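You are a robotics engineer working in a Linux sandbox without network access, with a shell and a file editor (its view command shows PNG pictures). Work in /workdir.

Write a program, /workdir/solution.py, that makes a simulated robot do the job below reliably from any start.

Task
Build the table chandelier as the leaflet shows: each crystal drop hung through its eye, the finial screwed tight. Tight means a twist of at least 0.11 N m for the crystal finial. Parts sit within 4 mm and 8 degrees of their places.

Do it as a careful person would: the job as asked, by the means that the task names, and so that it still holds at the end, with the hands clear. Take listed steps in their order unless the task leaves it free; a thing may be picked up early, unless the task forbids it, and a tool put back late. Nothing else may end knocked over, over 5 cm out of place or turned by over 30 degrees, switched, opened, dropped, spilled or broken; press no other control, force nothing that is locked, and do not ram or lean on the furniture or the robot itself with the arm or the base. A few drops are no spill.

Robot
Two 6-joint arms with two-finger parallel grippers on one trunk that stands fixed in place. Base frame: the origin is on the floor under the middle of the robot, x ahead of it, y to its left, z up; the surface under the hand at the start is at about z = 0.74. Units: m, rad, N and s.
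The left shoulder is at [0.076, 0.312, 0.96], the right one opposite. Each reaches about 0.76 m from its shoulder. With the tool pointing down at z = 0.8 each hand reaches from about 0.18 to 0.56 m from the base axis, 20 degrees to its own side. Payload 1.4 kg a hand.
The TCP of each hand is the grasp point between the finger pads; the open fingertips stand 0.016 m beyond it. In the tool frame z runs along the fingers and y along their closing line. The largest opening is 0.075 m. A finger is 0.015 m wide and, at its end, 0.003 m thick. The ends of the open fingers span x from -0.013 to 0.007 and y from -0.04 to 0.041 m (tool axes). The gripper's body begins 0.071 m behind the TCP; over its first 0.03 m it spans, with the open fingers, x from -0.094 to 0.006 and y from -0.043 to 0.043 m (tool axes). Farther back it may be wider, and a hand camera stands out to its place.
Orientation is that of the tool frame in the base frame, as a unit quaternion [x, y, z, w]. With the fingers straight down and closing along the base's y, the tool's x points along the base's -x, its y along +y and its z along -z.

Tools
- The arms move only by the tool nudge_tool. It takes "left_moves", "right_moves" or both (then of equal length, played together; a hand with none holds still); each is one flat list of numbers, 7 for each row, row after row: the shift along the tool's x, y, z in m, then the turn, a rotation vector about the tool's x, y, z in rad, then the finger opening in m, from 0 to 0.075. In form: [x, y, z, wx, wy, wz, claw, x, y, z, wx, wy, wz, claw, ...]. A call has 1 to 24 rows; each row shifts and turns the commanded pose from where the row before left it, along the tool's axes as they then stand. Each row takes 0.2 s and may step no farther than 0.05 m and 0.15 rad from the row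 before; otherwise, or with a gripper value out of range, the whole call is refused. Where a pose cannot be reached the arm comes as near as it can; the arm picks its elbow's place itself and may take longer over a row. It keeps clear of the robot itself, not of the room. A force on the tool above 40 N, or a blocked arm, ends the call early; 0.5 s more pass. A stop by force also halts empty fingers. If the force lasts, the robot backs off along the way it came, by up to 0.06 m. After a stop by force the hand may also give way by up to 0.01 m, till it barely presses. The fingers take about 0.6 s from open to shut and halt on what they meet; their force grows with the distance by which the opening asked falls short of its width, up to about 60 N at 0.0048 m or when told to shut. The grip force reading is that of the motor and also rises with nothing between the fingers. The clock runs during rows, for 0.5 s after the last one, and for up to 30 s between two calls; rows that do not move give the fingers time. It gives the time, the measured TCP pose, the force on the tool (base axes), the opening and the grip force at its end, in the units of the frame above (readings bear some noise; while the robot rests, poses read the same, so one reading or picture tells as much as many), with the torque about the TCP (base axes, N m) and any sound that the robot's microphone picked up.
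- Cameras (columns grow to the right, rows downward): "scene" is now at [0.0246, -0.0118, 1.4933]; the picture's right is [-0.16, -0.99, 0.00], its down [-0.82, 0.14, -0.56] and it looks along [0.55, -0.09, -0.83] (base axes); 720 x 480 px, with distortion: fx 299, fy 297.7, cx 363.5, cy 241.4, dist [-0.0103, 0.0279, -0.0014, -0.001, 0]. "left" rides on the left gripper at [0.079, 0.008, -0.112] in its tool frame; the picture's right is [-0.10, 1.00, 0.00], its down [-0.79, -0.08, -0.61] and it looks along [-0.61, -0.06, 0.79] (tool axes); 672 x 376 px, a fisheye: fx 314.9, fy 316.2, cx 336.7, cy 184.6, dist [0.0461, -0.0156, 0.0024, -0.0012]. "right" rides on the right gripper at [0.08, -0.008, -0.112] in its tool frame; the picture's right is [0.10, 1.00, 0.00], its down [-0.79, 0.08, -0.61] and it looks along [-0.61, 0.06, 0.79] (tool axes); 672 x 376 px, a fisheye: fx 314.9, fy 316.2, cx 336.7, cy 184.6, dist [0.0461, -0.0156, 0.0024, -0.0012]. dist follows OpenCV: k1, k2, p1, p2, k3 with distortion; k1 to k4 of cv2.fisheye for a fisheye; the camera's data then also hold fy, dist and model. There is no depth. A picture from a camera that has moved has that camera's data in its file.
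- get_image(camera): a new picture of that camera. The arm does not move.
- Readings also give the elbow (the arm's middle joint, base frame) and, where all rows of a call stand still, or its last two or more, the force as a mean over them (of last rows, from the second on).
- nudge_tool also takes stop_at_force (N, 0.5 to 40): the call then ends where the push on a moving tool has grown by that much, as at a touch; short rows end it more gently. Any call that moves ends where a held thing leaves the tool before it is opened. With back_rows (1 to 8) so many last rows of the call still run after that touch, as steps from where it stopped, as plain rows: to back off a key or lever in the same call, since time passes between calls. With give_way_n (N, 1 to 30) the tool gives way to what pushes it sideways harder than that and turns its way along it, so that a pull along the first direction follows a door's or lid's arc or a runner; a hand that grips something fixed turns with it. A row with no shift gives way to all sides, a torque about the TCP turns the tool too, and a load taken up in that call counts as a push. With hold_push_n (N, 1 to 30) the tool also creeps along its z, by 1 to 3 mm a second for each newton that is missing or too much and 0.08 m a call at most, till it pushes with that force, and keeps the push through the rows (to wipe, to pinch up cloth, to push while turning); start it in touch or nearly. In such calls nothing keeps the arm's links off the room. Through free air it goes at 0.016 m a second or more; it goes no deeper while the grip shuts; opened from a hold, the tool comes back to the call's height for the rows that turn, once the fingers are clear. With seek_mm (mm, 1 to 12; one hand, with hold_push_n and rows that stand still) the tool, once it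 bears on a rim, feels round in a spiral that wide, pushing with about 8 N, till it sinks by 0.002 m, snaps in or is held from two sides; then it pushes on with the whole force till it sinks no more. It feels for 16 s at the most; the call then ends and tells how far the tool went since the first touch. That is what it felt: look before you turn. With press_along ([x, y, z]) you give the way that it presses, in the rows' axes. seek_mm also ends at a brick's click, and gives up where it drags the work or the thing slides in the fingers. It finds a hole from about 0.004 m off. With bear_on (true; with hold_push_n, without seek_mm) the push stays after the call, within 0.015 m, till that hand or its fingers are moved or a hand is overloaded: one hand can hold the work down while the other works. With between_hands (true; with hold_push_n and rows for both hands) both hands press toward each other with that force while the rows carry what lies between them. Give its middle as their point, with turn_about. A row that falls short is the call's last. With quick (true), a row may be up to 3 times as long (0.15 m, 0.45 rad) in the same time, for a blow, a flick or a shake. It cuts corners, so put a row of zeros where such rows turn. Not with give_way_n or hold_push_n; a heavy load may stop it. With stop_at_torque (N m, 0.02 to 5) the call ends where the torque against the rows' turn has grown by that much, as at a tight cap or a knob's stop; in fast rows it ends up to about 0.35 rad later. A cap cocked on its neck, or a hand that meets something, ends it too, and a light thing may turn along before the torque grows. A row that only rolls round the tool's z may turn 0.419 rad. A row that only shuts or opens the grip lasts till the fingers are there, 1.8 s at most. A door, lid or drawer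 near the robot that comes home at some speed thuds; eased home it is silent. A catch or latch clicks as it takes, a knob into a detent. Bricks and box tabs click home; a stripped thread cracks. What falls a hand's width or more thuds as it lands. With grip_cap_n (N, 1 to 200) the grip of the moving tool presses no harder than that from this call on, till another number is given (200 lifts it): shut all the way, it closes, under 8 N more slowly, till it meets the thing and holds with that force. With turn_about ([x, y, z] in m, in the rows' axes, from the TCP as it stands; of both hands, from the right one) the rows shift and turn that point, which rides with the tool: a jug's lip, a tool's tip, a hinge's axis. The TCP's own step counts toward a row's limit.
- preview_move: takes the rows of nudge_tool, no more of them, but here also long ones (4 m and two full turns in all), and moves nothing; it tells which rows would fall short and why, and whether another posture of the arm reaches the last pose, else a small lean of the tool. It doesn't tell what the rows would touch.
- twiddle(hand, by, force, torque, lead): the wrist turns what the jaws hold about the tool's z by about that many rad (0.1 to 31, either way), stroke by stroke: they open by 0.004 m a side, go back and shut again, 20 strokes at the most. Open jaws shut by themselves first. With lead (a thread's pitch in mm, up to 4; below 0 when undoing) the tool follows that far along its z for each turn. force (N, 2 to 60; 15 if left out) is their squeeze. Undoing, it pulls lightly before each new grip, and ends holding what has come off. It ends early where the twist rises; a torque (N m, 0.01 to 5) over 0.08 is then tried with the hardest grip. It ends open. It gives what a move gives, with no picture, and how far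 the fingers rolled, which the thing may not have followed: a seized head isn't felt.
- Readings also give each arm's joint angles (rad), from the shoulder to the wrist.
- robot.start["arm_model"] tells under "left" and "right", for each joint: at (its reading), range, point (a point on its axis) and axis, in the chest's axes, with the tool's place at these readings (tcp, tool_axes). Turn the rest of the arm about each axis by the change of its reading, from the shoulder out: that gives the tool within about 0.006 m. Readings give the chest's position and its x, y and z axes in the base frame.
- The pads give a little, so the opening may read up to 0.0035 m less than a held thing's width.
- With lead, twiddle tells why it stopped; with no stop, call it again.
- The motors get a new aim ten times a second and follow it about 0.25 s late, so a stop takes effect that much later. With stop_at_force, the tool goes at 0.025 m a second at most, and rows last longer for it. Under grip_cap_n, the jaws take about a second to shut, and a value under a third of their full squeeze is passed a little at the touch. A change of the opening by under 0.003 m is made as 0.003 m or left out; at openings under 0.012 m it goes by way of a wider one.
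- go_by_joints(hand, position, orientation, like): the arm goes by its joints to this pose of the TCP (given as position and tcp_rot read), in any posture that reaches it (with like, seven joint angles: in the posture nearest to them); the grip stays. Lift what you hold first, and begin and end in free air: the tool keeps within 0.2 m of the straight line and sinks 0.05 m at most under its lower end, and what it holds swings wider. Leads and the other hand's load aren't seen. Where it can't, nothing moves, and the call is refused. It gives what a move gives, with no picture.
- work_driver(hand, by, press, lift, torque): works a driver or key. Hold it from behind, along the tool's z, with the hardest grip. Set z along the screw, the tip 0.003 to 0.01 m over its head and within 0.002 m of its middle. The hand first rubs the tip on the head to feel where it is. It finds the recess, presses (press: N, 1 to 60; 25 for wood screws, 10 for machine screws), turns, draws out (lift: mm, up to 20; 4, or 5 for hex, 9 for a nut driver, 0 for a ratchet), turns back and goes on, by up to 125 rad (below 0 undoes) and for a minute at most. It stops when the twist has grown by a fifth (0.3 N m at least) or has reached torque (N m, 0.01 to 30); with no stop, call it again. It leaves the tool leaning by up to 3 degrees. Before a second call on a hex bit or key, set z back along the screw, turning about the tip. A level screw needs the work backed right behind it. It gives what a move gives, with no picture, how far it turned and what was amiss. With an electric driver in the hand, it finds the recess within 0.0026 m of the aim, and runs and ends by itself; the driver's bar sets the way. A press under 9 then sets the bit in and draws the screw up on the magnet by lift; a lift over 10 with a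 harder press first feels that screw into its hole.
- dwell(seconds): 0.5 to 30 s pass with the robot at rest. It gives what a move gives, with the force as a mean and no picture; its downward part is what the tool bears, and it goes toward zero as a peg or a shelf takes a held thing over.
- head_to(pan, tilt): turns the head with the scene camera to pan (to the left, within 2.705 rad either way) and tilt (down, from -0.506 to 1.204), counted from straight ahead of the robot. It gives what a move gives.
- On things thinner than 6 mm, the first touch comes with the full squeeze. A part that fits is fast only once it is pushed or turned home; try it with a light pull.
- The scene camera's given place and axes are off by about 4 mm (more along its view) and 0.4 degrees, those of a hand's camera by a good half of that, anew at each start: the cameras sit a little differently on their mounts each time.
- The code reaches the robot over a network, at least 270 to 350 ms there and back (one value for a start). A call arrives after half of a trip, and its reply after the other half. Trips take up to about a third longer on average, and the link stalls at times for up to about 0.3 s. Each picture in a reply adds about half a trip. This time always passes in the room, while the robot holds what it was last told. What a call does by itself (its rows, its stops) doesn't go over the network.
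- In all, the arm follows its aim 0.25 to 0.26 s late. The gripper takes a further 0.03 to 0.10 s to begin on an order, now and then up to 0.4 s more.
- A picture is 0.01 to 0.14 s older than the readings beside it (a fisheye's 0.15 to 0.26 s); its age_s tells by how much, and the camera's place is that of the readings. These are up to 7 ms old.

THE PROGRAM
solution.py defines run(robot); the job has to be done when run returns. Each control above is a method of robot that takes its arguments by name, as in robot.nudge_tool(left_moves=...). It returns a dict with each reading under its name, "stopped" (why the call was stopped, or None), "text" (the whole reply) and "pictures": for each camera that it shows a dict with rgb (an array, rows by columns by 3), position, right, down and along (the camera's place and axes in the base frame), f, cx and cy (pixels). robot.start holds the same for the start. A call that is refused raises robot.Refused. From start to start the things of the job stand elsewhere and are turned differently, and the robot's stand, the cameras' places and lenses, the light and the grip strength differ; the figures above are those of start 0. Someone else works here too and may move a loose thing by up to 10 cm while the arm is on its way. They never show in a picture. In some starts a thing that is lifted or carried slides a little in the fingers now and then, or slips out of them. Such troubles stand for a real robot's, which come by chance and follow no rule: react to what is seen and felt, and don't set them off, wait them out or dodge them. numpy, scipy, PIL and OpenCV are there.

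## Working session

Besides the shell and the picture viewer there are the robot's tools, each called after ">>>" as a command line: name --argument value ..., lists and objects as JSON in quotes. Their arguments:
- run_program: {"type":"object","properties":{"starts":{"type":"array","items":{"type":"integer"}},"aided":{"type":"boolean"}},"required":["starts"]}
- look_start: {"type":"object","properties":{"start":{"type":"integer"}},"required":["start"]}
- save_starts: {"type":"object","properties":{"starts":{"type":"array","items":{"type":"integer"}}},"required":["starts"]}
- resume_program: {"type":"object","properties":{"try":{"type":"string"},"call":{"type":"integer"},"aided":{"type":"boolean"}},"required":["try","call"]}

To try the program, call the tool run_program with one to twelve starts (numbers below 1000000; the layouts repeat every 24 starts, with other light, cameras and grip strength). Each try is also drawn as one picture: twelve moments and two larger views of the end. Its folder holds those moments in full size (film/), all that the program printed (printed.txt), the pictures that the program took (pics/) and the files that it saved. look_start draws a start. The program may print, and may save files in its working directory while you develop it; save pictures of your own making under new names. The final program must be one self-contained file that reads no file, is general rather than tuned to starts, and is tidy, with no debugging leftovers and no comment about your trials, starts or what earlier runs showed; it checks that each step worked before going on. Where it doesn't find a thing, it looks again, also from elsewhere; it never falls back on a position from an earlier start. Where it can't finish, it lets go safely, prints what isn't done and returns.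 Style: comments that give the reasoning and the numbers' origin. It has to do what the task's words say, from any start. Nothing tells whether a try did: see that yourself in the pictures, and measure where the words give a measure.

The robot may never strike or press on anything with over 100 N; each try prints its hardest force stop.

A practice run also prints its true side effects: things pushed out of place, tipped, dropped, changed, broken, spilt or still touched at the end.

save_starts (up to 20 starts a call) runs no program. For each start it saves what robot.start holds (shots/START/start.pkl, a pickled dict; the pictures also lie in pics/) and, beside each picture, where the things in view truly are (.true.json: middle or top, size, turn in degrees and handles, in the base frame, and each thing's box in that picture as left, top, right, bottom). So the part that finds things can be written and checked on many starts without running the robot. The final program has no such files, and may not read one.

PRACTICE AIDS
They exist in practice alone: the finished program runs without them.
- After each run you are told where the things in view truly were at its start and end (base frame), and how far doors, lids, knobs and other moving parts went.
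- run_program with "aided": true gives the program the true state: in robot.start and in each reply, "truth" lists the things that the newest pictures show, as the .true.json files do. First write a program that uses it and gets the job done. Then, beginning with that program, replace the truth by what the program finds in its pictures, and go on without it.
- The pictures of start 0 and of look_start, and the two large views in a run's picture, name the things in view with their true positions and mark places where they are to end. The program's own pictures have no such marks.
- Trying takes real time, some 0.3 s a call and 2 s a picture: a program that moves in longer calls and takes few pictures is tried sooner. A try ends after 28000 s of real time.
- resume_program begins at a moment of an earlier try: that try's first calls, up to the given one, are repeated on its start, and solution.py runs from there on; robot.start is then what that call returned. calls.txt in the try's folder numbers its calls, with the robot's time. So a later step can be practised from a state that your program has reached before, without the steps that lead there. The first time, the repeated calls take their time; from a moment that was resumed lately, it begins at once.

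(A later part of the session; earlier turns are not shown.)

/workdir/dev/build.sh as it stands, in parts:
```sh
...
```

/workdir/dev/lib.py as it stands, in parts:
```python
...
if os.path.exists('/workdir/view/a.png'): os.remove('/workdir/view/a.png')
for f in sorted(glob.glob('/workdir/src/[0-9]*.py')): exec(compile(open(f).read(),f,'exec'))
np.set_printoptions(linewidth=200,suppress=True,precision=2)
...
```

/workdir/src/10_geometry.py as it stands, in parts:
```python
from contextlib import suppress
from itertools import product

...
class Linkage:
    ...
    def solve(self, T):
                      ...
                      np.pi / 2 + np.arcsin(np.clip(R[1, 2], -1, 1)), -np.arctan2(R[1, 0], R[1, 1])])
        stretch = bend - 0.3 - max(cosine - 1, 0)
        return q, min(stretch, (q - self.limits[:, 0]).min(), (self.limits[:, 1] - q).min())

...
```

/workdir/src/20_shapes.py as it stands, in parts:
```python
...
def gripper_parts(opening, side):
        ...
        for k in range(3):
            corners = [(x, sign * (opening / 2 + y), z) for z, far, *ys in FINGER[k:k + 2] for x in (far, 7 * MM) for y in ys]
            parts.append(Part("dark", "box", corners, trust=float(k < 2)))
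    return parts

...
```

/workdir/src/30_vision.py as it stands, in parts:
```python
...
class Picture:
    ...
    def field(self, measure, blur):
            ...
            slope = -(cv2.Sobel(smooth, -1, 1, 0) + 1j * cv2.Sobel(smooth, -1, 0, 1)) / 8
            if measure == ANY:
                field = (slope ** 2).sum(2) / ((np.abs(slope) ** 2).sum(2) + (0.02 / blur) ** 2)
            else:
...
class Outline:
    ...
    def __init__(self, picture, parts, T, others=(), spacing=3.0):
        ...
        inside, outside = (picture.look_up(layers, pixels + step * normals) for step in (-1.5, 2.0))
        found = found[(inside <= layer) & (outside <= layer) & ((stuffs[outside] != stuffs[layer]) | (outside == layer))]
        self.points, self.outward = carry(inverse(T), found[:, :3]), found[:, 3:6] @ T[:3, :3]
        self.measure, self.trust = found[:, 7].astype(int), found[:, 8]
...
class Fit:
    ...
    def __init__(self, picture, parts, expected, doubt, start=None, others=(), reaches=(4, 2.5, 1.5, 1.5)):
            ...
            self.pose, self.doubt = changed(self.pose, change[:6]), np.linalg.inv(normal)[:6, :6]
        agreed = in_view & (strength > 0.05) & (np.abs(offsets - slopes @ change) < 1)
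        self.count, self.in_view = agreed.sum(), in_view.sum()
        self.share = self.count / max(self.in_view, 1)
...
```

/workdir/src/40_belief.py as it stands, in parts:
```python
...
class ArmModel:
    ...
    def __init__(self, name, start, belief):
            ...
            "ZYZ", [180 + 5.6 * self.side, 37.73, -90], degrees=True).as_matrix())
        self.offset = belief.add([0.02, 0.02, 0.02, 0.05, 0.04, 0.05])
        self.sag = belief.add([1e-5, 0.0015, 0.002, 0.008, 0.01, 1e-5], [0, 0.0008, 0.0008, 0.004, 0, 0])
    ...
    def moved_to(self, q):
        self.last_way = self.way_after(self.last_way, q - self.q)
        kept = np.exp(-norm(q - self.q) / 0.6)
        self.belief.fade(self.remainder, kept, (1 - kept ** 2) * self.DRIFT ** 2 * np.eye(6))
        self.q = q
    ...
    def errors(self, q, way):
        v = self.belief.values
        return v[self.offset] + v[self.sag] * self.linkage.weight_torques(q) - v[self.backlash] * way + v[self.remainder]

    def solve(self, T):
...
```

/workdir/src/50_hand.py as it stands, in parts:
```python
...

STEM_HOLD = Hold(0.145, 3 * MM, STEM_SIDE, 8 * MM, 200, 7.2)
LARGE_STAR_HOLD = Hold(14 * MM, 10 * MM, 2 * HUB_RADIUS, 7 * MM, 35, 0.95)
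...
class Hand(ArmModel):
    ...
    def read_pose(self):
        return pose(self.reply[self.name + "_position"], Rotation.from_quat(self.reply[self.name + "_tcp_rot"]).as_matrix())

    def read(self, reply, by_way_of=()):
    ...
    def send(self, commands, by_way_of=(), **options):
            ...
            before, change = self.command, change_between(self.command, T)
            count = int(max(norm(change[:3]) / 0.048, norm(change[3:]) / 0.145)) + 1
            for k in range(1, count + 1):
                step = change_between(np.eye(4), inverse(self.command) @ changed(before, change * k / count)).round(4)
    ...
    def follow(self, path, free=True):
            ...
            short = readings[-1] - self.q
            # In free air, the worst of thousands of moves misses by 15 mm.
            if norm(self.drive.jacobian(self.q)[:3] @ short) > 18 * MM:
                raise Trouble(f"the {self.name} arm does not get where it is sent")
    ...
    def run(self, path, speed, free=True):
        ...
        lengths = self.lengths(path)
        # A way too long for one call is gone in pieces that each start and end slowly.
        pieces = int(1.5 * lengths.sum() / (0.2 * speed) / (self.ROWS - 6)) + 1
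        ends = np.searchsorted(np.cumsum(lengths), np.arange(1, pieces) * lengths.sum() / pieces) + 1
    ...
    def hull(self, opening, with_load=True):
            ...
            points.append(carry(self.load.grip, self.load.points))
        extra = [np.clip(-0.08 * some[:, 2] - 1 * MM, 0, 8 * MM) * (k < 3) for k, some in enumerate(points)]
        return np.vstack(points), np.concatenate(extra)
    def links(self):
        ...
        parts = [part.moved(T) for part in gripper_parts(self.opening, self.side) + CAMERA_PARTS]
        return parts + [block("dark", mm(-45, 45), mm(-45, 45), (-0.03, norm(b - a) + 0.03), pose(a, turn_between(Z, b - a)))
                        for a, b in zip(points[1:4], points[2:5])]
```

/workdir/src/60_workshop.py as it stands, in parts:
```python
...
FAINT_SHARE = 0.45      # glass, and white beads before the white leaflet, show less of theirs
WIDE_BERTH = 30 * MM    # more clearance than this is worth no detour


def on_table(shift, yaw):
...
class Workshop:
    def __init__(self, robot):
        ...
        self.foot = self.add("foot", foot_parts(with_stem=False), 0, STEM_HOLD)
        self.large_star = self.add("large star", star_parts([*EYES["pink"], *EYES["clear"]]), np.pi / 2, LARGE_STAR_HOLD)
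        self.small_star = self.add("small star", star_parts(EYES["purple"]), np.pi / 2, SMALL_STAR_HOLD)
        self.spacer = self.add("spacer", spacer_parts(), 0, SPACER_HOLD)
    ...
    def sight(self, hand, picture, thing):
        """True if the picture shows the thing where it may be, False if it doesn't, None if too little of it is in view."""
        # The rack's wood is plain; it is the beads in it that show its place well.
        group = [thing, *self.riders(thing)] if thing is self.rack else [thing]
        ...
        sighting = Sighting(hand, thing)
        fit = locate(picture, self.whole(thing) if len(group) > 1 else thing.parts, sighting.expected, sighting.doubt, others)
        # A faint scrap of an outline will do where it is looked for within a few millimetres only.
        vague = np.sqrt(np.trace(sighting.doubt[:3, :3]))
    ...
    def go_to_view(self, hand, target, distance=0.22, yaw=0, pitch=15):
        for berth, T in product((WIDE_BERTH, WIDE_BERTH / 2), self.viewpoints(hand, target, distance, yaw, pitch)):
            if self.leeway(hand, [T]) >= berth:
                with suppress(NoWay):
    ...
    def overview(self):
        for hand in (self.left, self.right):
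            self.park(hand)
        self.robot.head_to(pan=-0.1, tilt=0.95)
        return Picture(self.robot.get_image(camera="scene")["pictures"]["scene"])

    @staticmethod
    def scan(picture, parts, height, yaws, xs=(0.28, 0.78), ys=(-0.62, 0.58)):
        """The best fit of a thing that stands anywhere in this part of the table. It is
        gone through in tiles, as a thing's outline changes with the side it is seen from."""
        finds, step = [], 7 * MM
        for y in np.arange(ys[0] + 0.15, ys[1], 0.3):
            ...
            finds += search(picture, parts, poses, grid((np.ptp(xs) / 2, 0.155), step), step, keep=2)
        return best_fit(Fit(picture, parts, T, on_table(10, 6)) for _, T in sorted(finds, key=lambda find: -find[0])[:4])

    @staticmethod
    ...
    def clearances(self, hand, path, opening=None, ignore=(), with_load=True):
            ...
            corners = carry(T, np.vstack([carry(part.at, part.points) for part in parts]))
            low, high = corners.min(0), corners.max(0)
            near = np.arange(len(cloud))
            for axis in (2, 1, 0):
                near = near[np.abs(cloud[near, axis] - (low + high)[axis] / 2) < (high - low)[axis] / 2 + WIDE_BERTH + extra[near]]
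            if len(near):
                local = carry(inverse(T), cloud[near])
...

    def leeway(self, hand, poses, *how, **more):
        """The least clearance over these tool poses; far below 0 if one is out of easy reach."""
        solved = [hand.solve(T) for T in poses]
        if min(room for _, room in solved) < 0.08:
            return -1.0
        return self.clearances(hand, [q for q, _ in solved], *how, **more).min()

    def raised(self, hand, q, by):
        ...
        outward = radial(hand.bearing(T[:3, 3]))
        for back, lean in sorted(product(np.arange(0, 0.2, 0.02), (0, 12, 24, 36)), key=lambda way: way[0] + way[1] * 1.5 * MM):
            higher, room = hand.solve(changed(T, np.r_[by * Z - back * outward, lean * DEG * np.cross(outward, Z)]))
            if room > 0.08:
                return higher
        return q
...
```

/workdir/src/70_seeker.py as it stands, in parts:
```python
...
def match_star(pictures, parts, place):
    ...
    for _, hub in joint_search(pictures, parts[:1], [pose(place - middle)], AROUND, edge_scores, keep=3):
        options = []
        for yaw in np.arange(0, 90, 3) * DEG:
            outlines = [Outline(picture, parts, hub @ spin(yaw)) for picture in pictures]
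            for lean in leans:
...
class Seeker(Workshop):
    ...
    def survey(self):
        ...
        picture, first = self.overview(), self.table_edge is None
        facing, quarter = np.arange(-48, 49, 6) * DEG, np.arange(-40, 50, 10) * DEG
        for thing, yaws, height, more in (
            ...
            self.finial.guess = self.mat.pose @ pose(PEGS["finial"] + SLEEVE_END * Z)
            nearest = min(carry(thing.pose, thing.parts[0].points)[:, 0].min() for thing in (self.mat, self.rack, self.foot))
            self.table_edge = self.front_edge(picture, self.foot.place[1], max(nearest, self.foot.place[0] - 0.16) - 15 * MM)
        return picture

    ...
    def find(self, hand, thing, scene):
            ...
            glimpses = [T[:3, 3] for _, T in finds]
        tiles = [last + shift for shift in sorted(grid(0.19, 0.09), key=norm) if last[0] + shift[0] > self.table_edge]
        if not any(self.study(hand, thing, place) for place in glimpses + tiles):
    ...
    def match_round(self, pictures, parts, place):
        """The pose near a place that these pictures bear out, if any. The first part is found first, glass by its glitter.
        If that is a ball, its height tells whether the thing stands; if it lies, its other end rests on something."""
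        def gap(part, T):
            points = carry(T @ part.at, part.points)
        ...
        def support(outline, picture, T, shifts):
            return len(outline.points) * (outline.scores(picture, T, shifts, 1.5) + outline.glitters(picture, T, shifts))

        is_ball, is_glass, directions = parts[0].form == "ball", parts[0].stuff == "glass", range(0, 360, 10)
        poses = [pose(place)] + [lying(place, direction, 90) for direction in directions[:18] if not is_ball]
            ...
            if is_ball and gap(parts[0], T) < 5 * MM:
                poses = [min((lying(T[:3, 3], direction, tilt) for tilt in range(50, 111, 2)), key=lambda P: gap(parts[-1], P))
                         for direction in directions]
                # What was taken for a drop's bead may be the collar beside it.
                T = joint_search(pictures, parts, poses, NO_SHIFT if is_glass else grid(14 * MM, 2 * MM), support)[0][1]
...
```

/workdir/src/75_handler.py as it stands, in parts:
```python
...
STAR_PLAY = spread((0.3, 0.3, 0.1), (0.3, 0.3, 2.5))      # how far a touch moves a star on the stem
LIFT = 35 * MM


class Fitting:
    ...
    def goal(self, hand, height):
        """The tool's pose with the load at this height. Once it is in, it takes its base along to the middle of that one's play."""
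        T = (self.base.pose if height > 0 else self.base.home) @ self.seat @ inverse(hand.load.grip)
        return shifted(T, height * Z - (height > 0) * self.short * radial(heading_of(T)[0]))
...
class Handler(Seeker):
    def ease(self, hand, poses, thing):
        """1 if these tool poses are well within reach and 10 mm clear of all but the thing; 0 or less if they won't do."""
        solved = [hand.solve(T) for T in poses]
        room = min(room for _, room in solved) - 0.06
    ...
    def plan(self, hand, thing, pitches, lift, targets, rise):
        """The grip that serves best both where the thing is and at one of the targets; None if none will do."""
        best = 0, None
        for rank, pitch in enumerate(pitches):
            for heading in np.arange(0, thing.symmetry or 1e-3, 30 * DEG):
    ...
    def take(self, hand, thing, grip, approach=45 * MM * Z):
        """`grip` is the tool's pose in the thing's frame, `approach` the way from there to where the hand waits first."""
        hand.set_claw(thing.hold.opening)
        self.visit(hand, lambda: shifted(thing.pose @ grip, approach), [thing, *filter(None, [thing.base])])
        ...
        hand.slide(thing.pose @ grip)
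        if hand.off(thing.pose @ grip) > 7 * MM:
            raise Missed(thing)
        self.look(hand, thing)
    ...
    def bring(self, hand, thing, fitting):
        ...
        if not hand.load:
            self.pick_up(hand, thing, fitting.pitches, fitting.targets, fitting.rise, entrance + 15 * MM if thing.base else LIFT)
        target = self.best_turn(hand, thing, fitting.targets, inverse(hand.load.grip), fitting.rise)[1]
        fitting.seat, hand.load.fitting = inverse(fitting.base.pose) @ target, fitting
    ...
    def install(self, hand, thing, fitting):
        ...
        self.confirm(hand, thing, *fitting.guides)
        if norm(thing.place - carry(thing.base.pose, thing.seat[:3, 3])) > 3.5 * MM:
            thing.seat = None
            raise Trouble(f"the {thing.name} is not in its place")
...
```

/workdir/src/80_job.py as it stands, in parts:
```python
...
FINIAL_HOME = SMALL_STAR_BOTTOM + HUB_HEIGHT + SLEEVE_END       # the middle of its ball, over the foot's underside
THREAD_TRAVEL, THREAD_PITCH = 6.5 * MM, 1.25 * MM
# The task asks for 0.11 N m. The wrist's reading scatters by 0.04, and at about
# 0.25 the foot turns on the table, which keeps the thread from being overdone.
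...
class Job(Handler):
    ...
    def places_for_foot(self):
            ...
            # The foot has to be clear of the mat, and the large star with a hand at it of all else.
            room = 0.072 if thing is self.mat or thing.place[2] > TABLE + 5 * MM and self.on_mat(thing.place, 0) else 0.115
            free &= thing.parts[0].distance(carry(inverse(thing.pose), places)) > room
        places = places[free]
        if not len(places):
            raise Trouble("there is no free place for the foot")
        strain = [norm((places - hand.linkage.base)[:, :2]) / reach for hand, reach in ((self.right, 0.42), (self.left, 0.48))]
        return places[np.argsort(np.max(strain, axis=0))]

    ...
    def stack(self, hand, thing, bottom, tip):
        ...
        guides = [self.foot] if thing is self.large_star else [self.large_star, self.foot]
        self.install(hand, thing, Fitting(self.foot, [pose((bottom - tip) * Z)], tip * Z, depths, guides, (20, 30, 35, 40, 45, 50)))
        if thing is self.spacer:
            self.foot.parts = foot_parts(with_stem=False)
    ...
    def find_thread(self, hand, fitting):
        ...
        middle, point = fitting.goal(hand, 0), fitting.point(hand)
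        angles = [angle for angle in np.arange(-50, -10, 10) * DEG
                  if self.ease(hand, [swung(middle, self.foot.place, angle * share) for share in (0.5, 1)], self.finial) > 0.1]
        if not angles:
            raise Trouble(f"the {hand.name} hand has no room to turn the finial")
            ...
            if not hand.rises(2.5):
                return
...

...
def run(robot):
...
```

```bash
cd /workdir/dev && cp -r ../src /workdir/src_c10a && cat > ed.py <<'EOF'
from sub import *
S='/workdir/src/'
sub(S+'10_geometry.py','from contextlib import suppress\n','''"""Builds the table chandelier in the leaflet's order: large star, four pink and four
clear drops, spacer, small star, four purple drops, finial.

The holes leave about a millimetre of play, while the arms' readings are off by several
millimetres and degrees. So the outline of each thing is fitted to the pictures, and
one filter learns from these fits both where the things are and how the arms err.
The foot is first set where both arms reach all of the chandelier. The right hand then
stacks the parts from the mat, and the left one hangs the drops from the rack. Each
step ends with a look at its result; if that is amiss, the step is tried again.

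Lengths are in metres and angles in radians, unless something else is said.
"""
from contextlib import suppress
''',
'''        stretch = bend - 0.3 - max(cosine - 1, 0)
''','''        stretch = bend - 0.3 - max(cosine - 1, 0)       # with less bend, a millimetre takes degrees of the elbow
''')
sub(S+'20_shapes.py',
'''            corners = [(x, sign * (opening / 2 + y), z) for z, far, *ys in FINGER[k:k + 2] for x in (far, 7 * MM) for y in ys]
''','''            corners = [(x, sign * (opening / 2 + y), z)
                       for z, far, *ys in FINGER[k:k + 2] for x in (far, 7 * MM) for y in ys]
''')
sub(S+'30_vision.py',
'''        found = found[(inside <= layer) & (outside <= layer) & ((stuffs[outside] != stuffs[layer]) | (outside == layer))]
''','''        stands_out = (stuffs[outside] != stuffs[layer]) | (outside == layer)
        found = found[(inside <= layer) & (outside <= layer) & stands_out]
''',
'''            if measure == ANY:
                field =''','''            # The constants are the slopes at which an edge begins to stand out from the camera's grain.
            if measure == ANY:
                field =''',
'''        agreed = in_view & (strength > 0.05) & (np.abs(offsets - slopes @ change) < 1)
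''','''        agreed = in_view & (strength > 0.05) & (np.abs(offsets - slopes @ change) < 1)      # grain stays below 0.05
''')
sub(S+'40_belief.py',
'''        v = self.belief.values
        return v[self.offset] + v[self.sag] * self.linkage.weight_torques(q) - v[self.backlash] * way + v[self.remainder]
''','''        v, torques = self.belief.values, self.linkage.weight_torques(q)
        return v[self.offset] + v[self.sag] * torques - v[self.backlash] * way + v[self.remainder]
''',
'''        self.offset = belief.add([0.02,''','''        # The deviations cover the errors that the description allows: some millimetres and up to 6 degrees
        # at the tool, 2 mm and a quarter degree for the camera. Sag and backlash begin at their measured means.
        self.offset = belief.add([0.02,''',
'''        kept = np.exp(-norm(q - self.q) / 0.6)
''','''        kept = np.exp(-norm(q - self.q) / 0.6)      # the remainder is valid for about 0.6 rad around
''',
'''        self.last_way = self.way_after(self.last_way, q - self.q)
''','''        self.last_way = np.clip(self.last_way + (q - self.q) / 0.003, -1, 1)     # 0.006 rad take up all the slack
''',
'''    @staticmethod
    def way_after(way, step):
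        return np.clip(way + step / 0.003, -1, 1)

''','')
sub(S+'50_hand.py',
'''        return pose(self.reply[self.name + "_position"], Rotation.from_quat(self.reply[self.name + "_tcp_rot"]).as_matrix())
''','''        R = Rotation.from_quat(self.reply[self.name + "_tcp_rot"]).as_matrix()
        return pose(self.reply[self.name + "_position"], R)
''',
'''        return parts + [block("dark", mm(-45, 45), mm(-45, 45), (-0.03, norm(b - a) + 0.03), pose(a, turn_between(Z, b - a)))
                        for a, b in zip(points[1:4], points[2:5])]
''','''        width = mm(-45, 45)     # of the thickest link
        return parts + [block("dark", width, width, (-0.03, norm(b - a) + 0.03), pose(a, turn_between(Z, b - a)))
                        for a, b in zip(points[1:4], points[2:5])]
''',
'''            # In free air, the worst of thousands of moves misses by 15 mm.
''','''            # Friction alone holds a stretched arm back by up to 15 mm; more than that means it has met something.
''',
'''            count = int(max(norm(change[:3]) / 0.048, norm(change[3:]) / 0.145)) + 1
''','''            count = int(max(norm(change[:3]) / 0.048, norm(change[3:]) / 0.145)) + 1     # a row's limits: 0.05, 0.15
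''',
'''STEM_HOLD = Hold(''','''# The foot's weight calls for the hardest grip, the others get 35 times their weight or more.
STEM_HOLD = Hold(''',
'''        extra = [np.clip(''','''        # An error in the tool's turn tells the more, the farther back on the gripper a point lies.
        extra = [np.clip(''',
'''        # A way too long for one call is gone in pieces that each start and end slowly.
''','''        # A row takes 0.2 s. A way too long for one call is gone in pieces that each start and end slowly.
''')
sub(S+'60_workshop.py',
'''        self.large_star = self.add("large star", star_parts([*EYES["pink"], *EYES["clear"]]), np.pi / 2, LARGE_STAR_HOLD)
''','''        eight_eyes = [*EYES["pink"], *EYES["clear"]]
        self.large_star = self.add("large star", star_parts(eight_eyes), np.pi / 2, LARGE_STAR_HOLD)
''',
'''        """True if the picture shows the thing where it may be, False if it doesn't, None if too little of it is in view."""
''','''        """Whether the picture shows the thing where it may be; None if too little of it is in view."""
''',
'''        fit = locate(picture, self.whole(thing) if len(group) > 1 else thing.parts, sighting.expected, sighting.doubt, others)
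''','''        parts = self.whole(thing) if len(group) > 1 else thing.parts
        fit = locate(picture, parts, sighting.expected, sighting.doubt, others)
''',
'''        options = []
        for far, side, lean in product((0, -0.03, 0.03, -0.06, 0.06, 0.1, 0.14), range(-90, 91, 15), range(-15, 61, 15)):
''','''        options, farther = [], (0, -0.03, 0.03, -0.06, 0.06, 0.1, 0.14)
        for far, side, lean in product(farther, range(-90, 91, 15), range(-15, 61, 15)):
''',
'''        return best_fit(Fit(picture, parts, T, on_table(10, 6)) for _, T in sorted(finds, key=lambda find: -find[0])[:4])
''','''        finds.sort(key=lambda find: -find[0])
        return best_fit(Fit(picture, parts, T, on_table(10, 6)) for _, T in finds[:4])
''',
'''            low, high = corners.min(0), corners.max(0)
            near = np.arange(len(cloud))
            for axis in (2, 1, 0):
                near = near[np.abs(cloud[near, axis] - (low + high)[axis] / 2) < (high - low)[axis] / 2 + WIDE_BERTH + extra[near]]
''','''            middle, half = (corners.min(0) + corners.max(0)) / 2, np.ptp(corners, axis=0) / 2
            near = np.arange(len(cloud))
            for axis in (2, 1, 0):
                near = near[np.abs(cloud[near, axis] - middle[axis]) < half[axis] + WIDE_BERTH + extra[near]]
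''',
'''        for back, lean in sorted(product(np.arange(0, 0.2, 0.02), (0, 12, 24, 36)), key=lambda way: way[0] + way[1] * 1.5 * MM):
''','''        ways = product(np.arange(0, 0.2, 0.02), (0, 12, 24, 36))
        for back, lean in sorted(ways, key=lambda way: way[0] + way[1] * 1.5 * MM):
''',
'''        for hand in (self.left, self.right):
            self.park(hand)
        self.robot.head_to(pan=-0.1, tilt=0.95)
''','''        """All of the table in one picture; after repeated failures from a little to either side."""
        for hand in (self.left, self.right):
            self.park(hand)
        self.robot.head_to(pan=-0.1 + (self.failures > 1) * self.chance.uniform(-0.2, 0.2), tilt=0.95)
''',
'''        """The least clearance over these tool poses; far below 0 if one is out of easy reach."""
        solved = [hand.solve(T) for T in poses]
        if min(room for _, room in solved) < 0.08:
            return -1.0
        return self.clearances(hand, [q for q, _ in solved], *how, **more).min()
''','''        """The clearance at a tool pose; far below 0 if that is out of easy reach."""
        q, room = hand.solve(T)
        return self.clearances(hand, [q])[0] if room >= EASY_ROOM else -1.0
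''',
'def leeway(self, hand, poses, *how, **more):','def leeway(self, hand, T):',
'self.leeway(hand, [T]) >= berth','self.leeway(hand, T) >= berth',
'''            if room > 0.08:
                return higher''','''            if room > EASY_ROOM:
                return higher''',
'''WIDE_BERTH = 30 * MM    # more clearance than this is worth no detour
''','''WIDE_BERTH = 30 * MM    # more clearance than this is worth no detour
EASY_ROOM = 0.08        # rad to a joint's limit: enough for its offset and its lead
''',
'''        """The best fit of a thing that stands anywhere in this part of the table. It is
''','''        """The best fit of a thing that stands anywhere in this part of the table, by default all in reach. It is
''')
sub(S+'70_seeker.py',
'''            nearest = min(carry(thing.pose, thing.parts[0].points)[:, 0].min() for thing in (self.mat, self.rack, self.foot))
            self.table_edge = self.front_edge(picture, self.foot.place[1], max(nearest, self.foot.place[0] - 0.16) - 15 * MM)
''','''            fronts = [carry(thing.pose, thing.parts[0].points)[:, 0].min() for thing in (self.mat, self.rack, self.foot)]
            x, y, _ = self.foot.place
            self.table_edge = self.front_edge(picture, y, max(min(fronts), x - 0.16) - 15 * MM)
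''',
'''        """The pose near a place that these pictures bear out, if any. The first part is found first, glass by its glitter.
        If that is a ball, its height tells whether the thing stands; if it lies, its other end rests on something."""
''','''        """The pose near a place that these pictures bear out, if any. The first part is sought alone, by its
        glitter if it is of glass. If it is a ball, its height tells whether the thing stands; if that lies,
        its other end rests on something."""
''',
'''            return len(outline.points) * (outline.scores(picture, T, shifts, 1.5) + outline.glitters(picture, T, shifts))

''','''            scores = outline.scores(picture, T, shifts, 1.5) + outline.glitters(picture, T, shifts)
            return len(outline.points) * scores

        def laid(middle, direction):
            return min((lying(middle, direction, tilt) for tilt in range(50, 111, 2)), key=lambda T: gap(parts[-1], T))

''',
'''                poses = [min((lying(T[:3, 3], direction, tilt) for tilt in range(50, 111, 2)), key=lambda P: gap(parts[-1], P))
                         for direction in directions]
''','''                poses = [laid(T[:3, 3], direction) for direction in directions]
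''',
'''        facing, quarter = ''','''        # The mat and the rack face the robot, more or less; a star looks the same after a quarter turn.
        facing, quarter = ''',
'''        tiles = [last''','''        # A thing is moved by 10 cm at most, but one that falls may roll farther. Each study covers 11 cm.
        tiles = [last''')
sub(S+'75_handler.py',
'''        """The tool's pose with the load at this height. Once it is in, it takes its base along to the middle of that one's play."""
''','''        """The tool's pose with the load at this height. Once that is in, it takes its base along to the
        middle of that one's play."""
''',
'''        """1 if these tool poses are well within reach and 10 mm clear of all but the thing; 0 or less if they won't do."""
''','''        """1 if these tool poses are well within reach and 10 mm clear of all but the thing; up to 0 if they won't do."""
''',
'''        """`grip` is the tool's pose in the thing's frame, `approach` the way from there to where the hand waits first."""
''','''        """`grip` is the tool's pose in the thing's frame, `approach` the way from there to where the hand waits."""
''',
'''            self.pick_up(hand, thing, fitting.pitches, fitting.targets, fitting.rise, entrance + 15 * MM if thing.base else LIFT)
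''','''            lift = entrance + 15 * MM if thing.base else LIFT       # a drop has to leave the rack's hole
            self.pick_up(hand, thing, fitting.pitches, fitting.targets, fitting.rise, lift)
''',
'''LIFT = 35 * MM
''','''LIFT = 35 * MM      # clears the mat's pegs, with room for the arm's sag
''',
'''        if hand.off(thing.pose @ grip) > 7 * MM:
''','''        if hand.off(thing.pose @ grip) > 7 * MM:        # a finger has come down on something
''',
'''        if norm(thing.place - carry(thing.base.pose, thing.seat[:3, 3])) > 3.5 * MM:
''','''        if norm(thing.place - carry(thing.base.pose, thing.seat[:3, 3])) > 3.5 * MM:       # the task allows 4 mm
''',
'''        """The grip that serves best both where the thing is and at one of the targets; None if none will do."""
''','''        """The grip that serves best both where the thing is and at one of the targets; None if none will do.
        Each later pitch counts a little less, and the search ends with a grip that is nearly ideal."""
''')
sub(S+'80_job.py',
'''            room = 0.072 if thing is self.mat or thing.place[2] > TABLE + 5 * MM and self.on_mat(thing.place, 0) else 0.115
            free &= thing.parts[0].distance(carry(inverse(thing.pose), places)) > room
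''','''            of_mat = thing is self.mat or (thing.place[2] > TABLE + 5 * MM and self.on_mat(thing.place, 0))
            free &= thing.parts[0].distance(carry(inverse(thing.pose), places)) > (0.072 if of_mat else 0.115)
''',
'''        strain = [norm((places - hand.linkage.base)[:, :2]) / reach for hand, reach in ((self.right, 0.42), (self.left, 0.48))]
''','''        # The right hand works at the top of the stem and has to swing round it, so it needs the foot nearer.
        reaches = (self.right, 0.42), (self.left, 0.48)
        strain = [norm((places - hand.linkage.base)[:, :2]) / reach for hand, reach in reaches]
''',
'''        self.install(hand, thing, Fitting(self.foot, [pose((bottom - tip) * Z)], tip * Z, depths, guides, (20, 30, 35, 40, 45, 50)))
''','''        seats, pitches = [pose((bottom - tip) * Z)], (20, 30, 35, 40, 45, 50)
        self.install(hand, thing, Fitting(self.foot, seats, tip * Z, depths, guides, pitches))
''',
'''        angles = [angle for angle in np.arange(-50, -10, 10) * DEG
                  if self.ease(hand, [swung(middle, self.foot.place, angle * share) for share in (0.5, 1)], self.finial) > 0.1]
''','''        angles = [angle for angle in np.arange(-50, -10, 10) * DEG if self.ease(
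            hand, [swung(middle, self.foot.place, angle * share) for share in (0.5, 1)], self.finial) > 0.1]
''',
'''            path = hand.line(hand.tool, shifted(hand.tool, rise * Z))
            hand.run(np.linspace(hand.true_q, self.raised(hand, hand.true_q, rise), 10) if path is None else path, 0.03, free=False)
''','''            path = hand.line(hand.tool, shifted(hand.tool, rise * Z))
            if path is None:
                path = np.linspace(hand.true_q, self.raised(hand, hand.true_q, rise), 10)
            hand.run(path, 0.03, free=False)
''',
'''    undone = [f"the {thing.name} is not in place" for thing in job.things
              if thing.hold and thing is not job.foot and not thing.built_in] + ["the finial is not tight"] * (not job.tight)
''','''    undone = [f"the {thing.name} is not in place" for thing in job.things
              if thing.hold and thing is not job.foot and not thing.built_in]
    if not job.tight:
        undone.append("the finial is not tight")
''',
'''THREAD_TRAVEL, THREAD_PITCH = 6.5 * MM, 1.25 * MM
''','''THREAD_TRAVEL, THREAD_PITCH = 6.5 * MM, 1.25 * MM       # from the first turn to the small star's hub
''',
'''            if not hand.rises(2.5):
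''','''            if not hand.rises(2.5):     # N: six times the finial's weight, a third of the foot's
''',
'''            hand.drive.bear(-2)
''','''            hand.drive.bear(-2)     # led as for a load of -2 N, the hand follows the finial down
''',
'''        if height() > 2.5 * MM:
''','''        if height() > 2.5 * MM:     # the pictures tell its height to about a millimetre
''')
EOF
python ed.py && ./build.sh x0.py && awk 'length>120 {print FILENAME":"FNR": "$0}' ../src/*.py; grep -n "way_after\|leeway" ../src/*.py debug.py
```

```text
../src/70_seeker.py:111:             fronts = [carry(thing.pose, thing.parts[0].points)[:, 0].min() for thing in (self.mat, self.rack, self.foot)]
../src/75_handler.py:48:         """1 if these tool poses are well within reach and 10 mm clear of all but the thing; up to 0 if they won't do."""
../src/60_workshop.py:141:            if self.leeway(hand, T) >= berth:
../src/60_workshop.py:201:    def leeway(self, hand, T):
```

```bash
cd /workdir/dev && cat > ed.py <<'EOF'
from sub import *
S='/workdir/src/'
sub(S+'70_seeker.py','fronts = [carry(thing.pose, thing.parts[0].points)[:, 0].min() for thing in (self.mat, self.rack, self.foot)]','fronts = [carry(each.pose, each.parts[0].points)[:, 0].min() for each in (self.mat, self.rack, self.foot)]')
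sub(S+'75_handler.py',"all but the thing; up to 0 if they won't do.","all but the thing; 0 or less if unfit.")
EOF
python ed.py && ./build.sh x0.py && awk 'length>120 {print FILENAME":"FNR": "$0}' ../src/*.py
```

```text
(no output)
```

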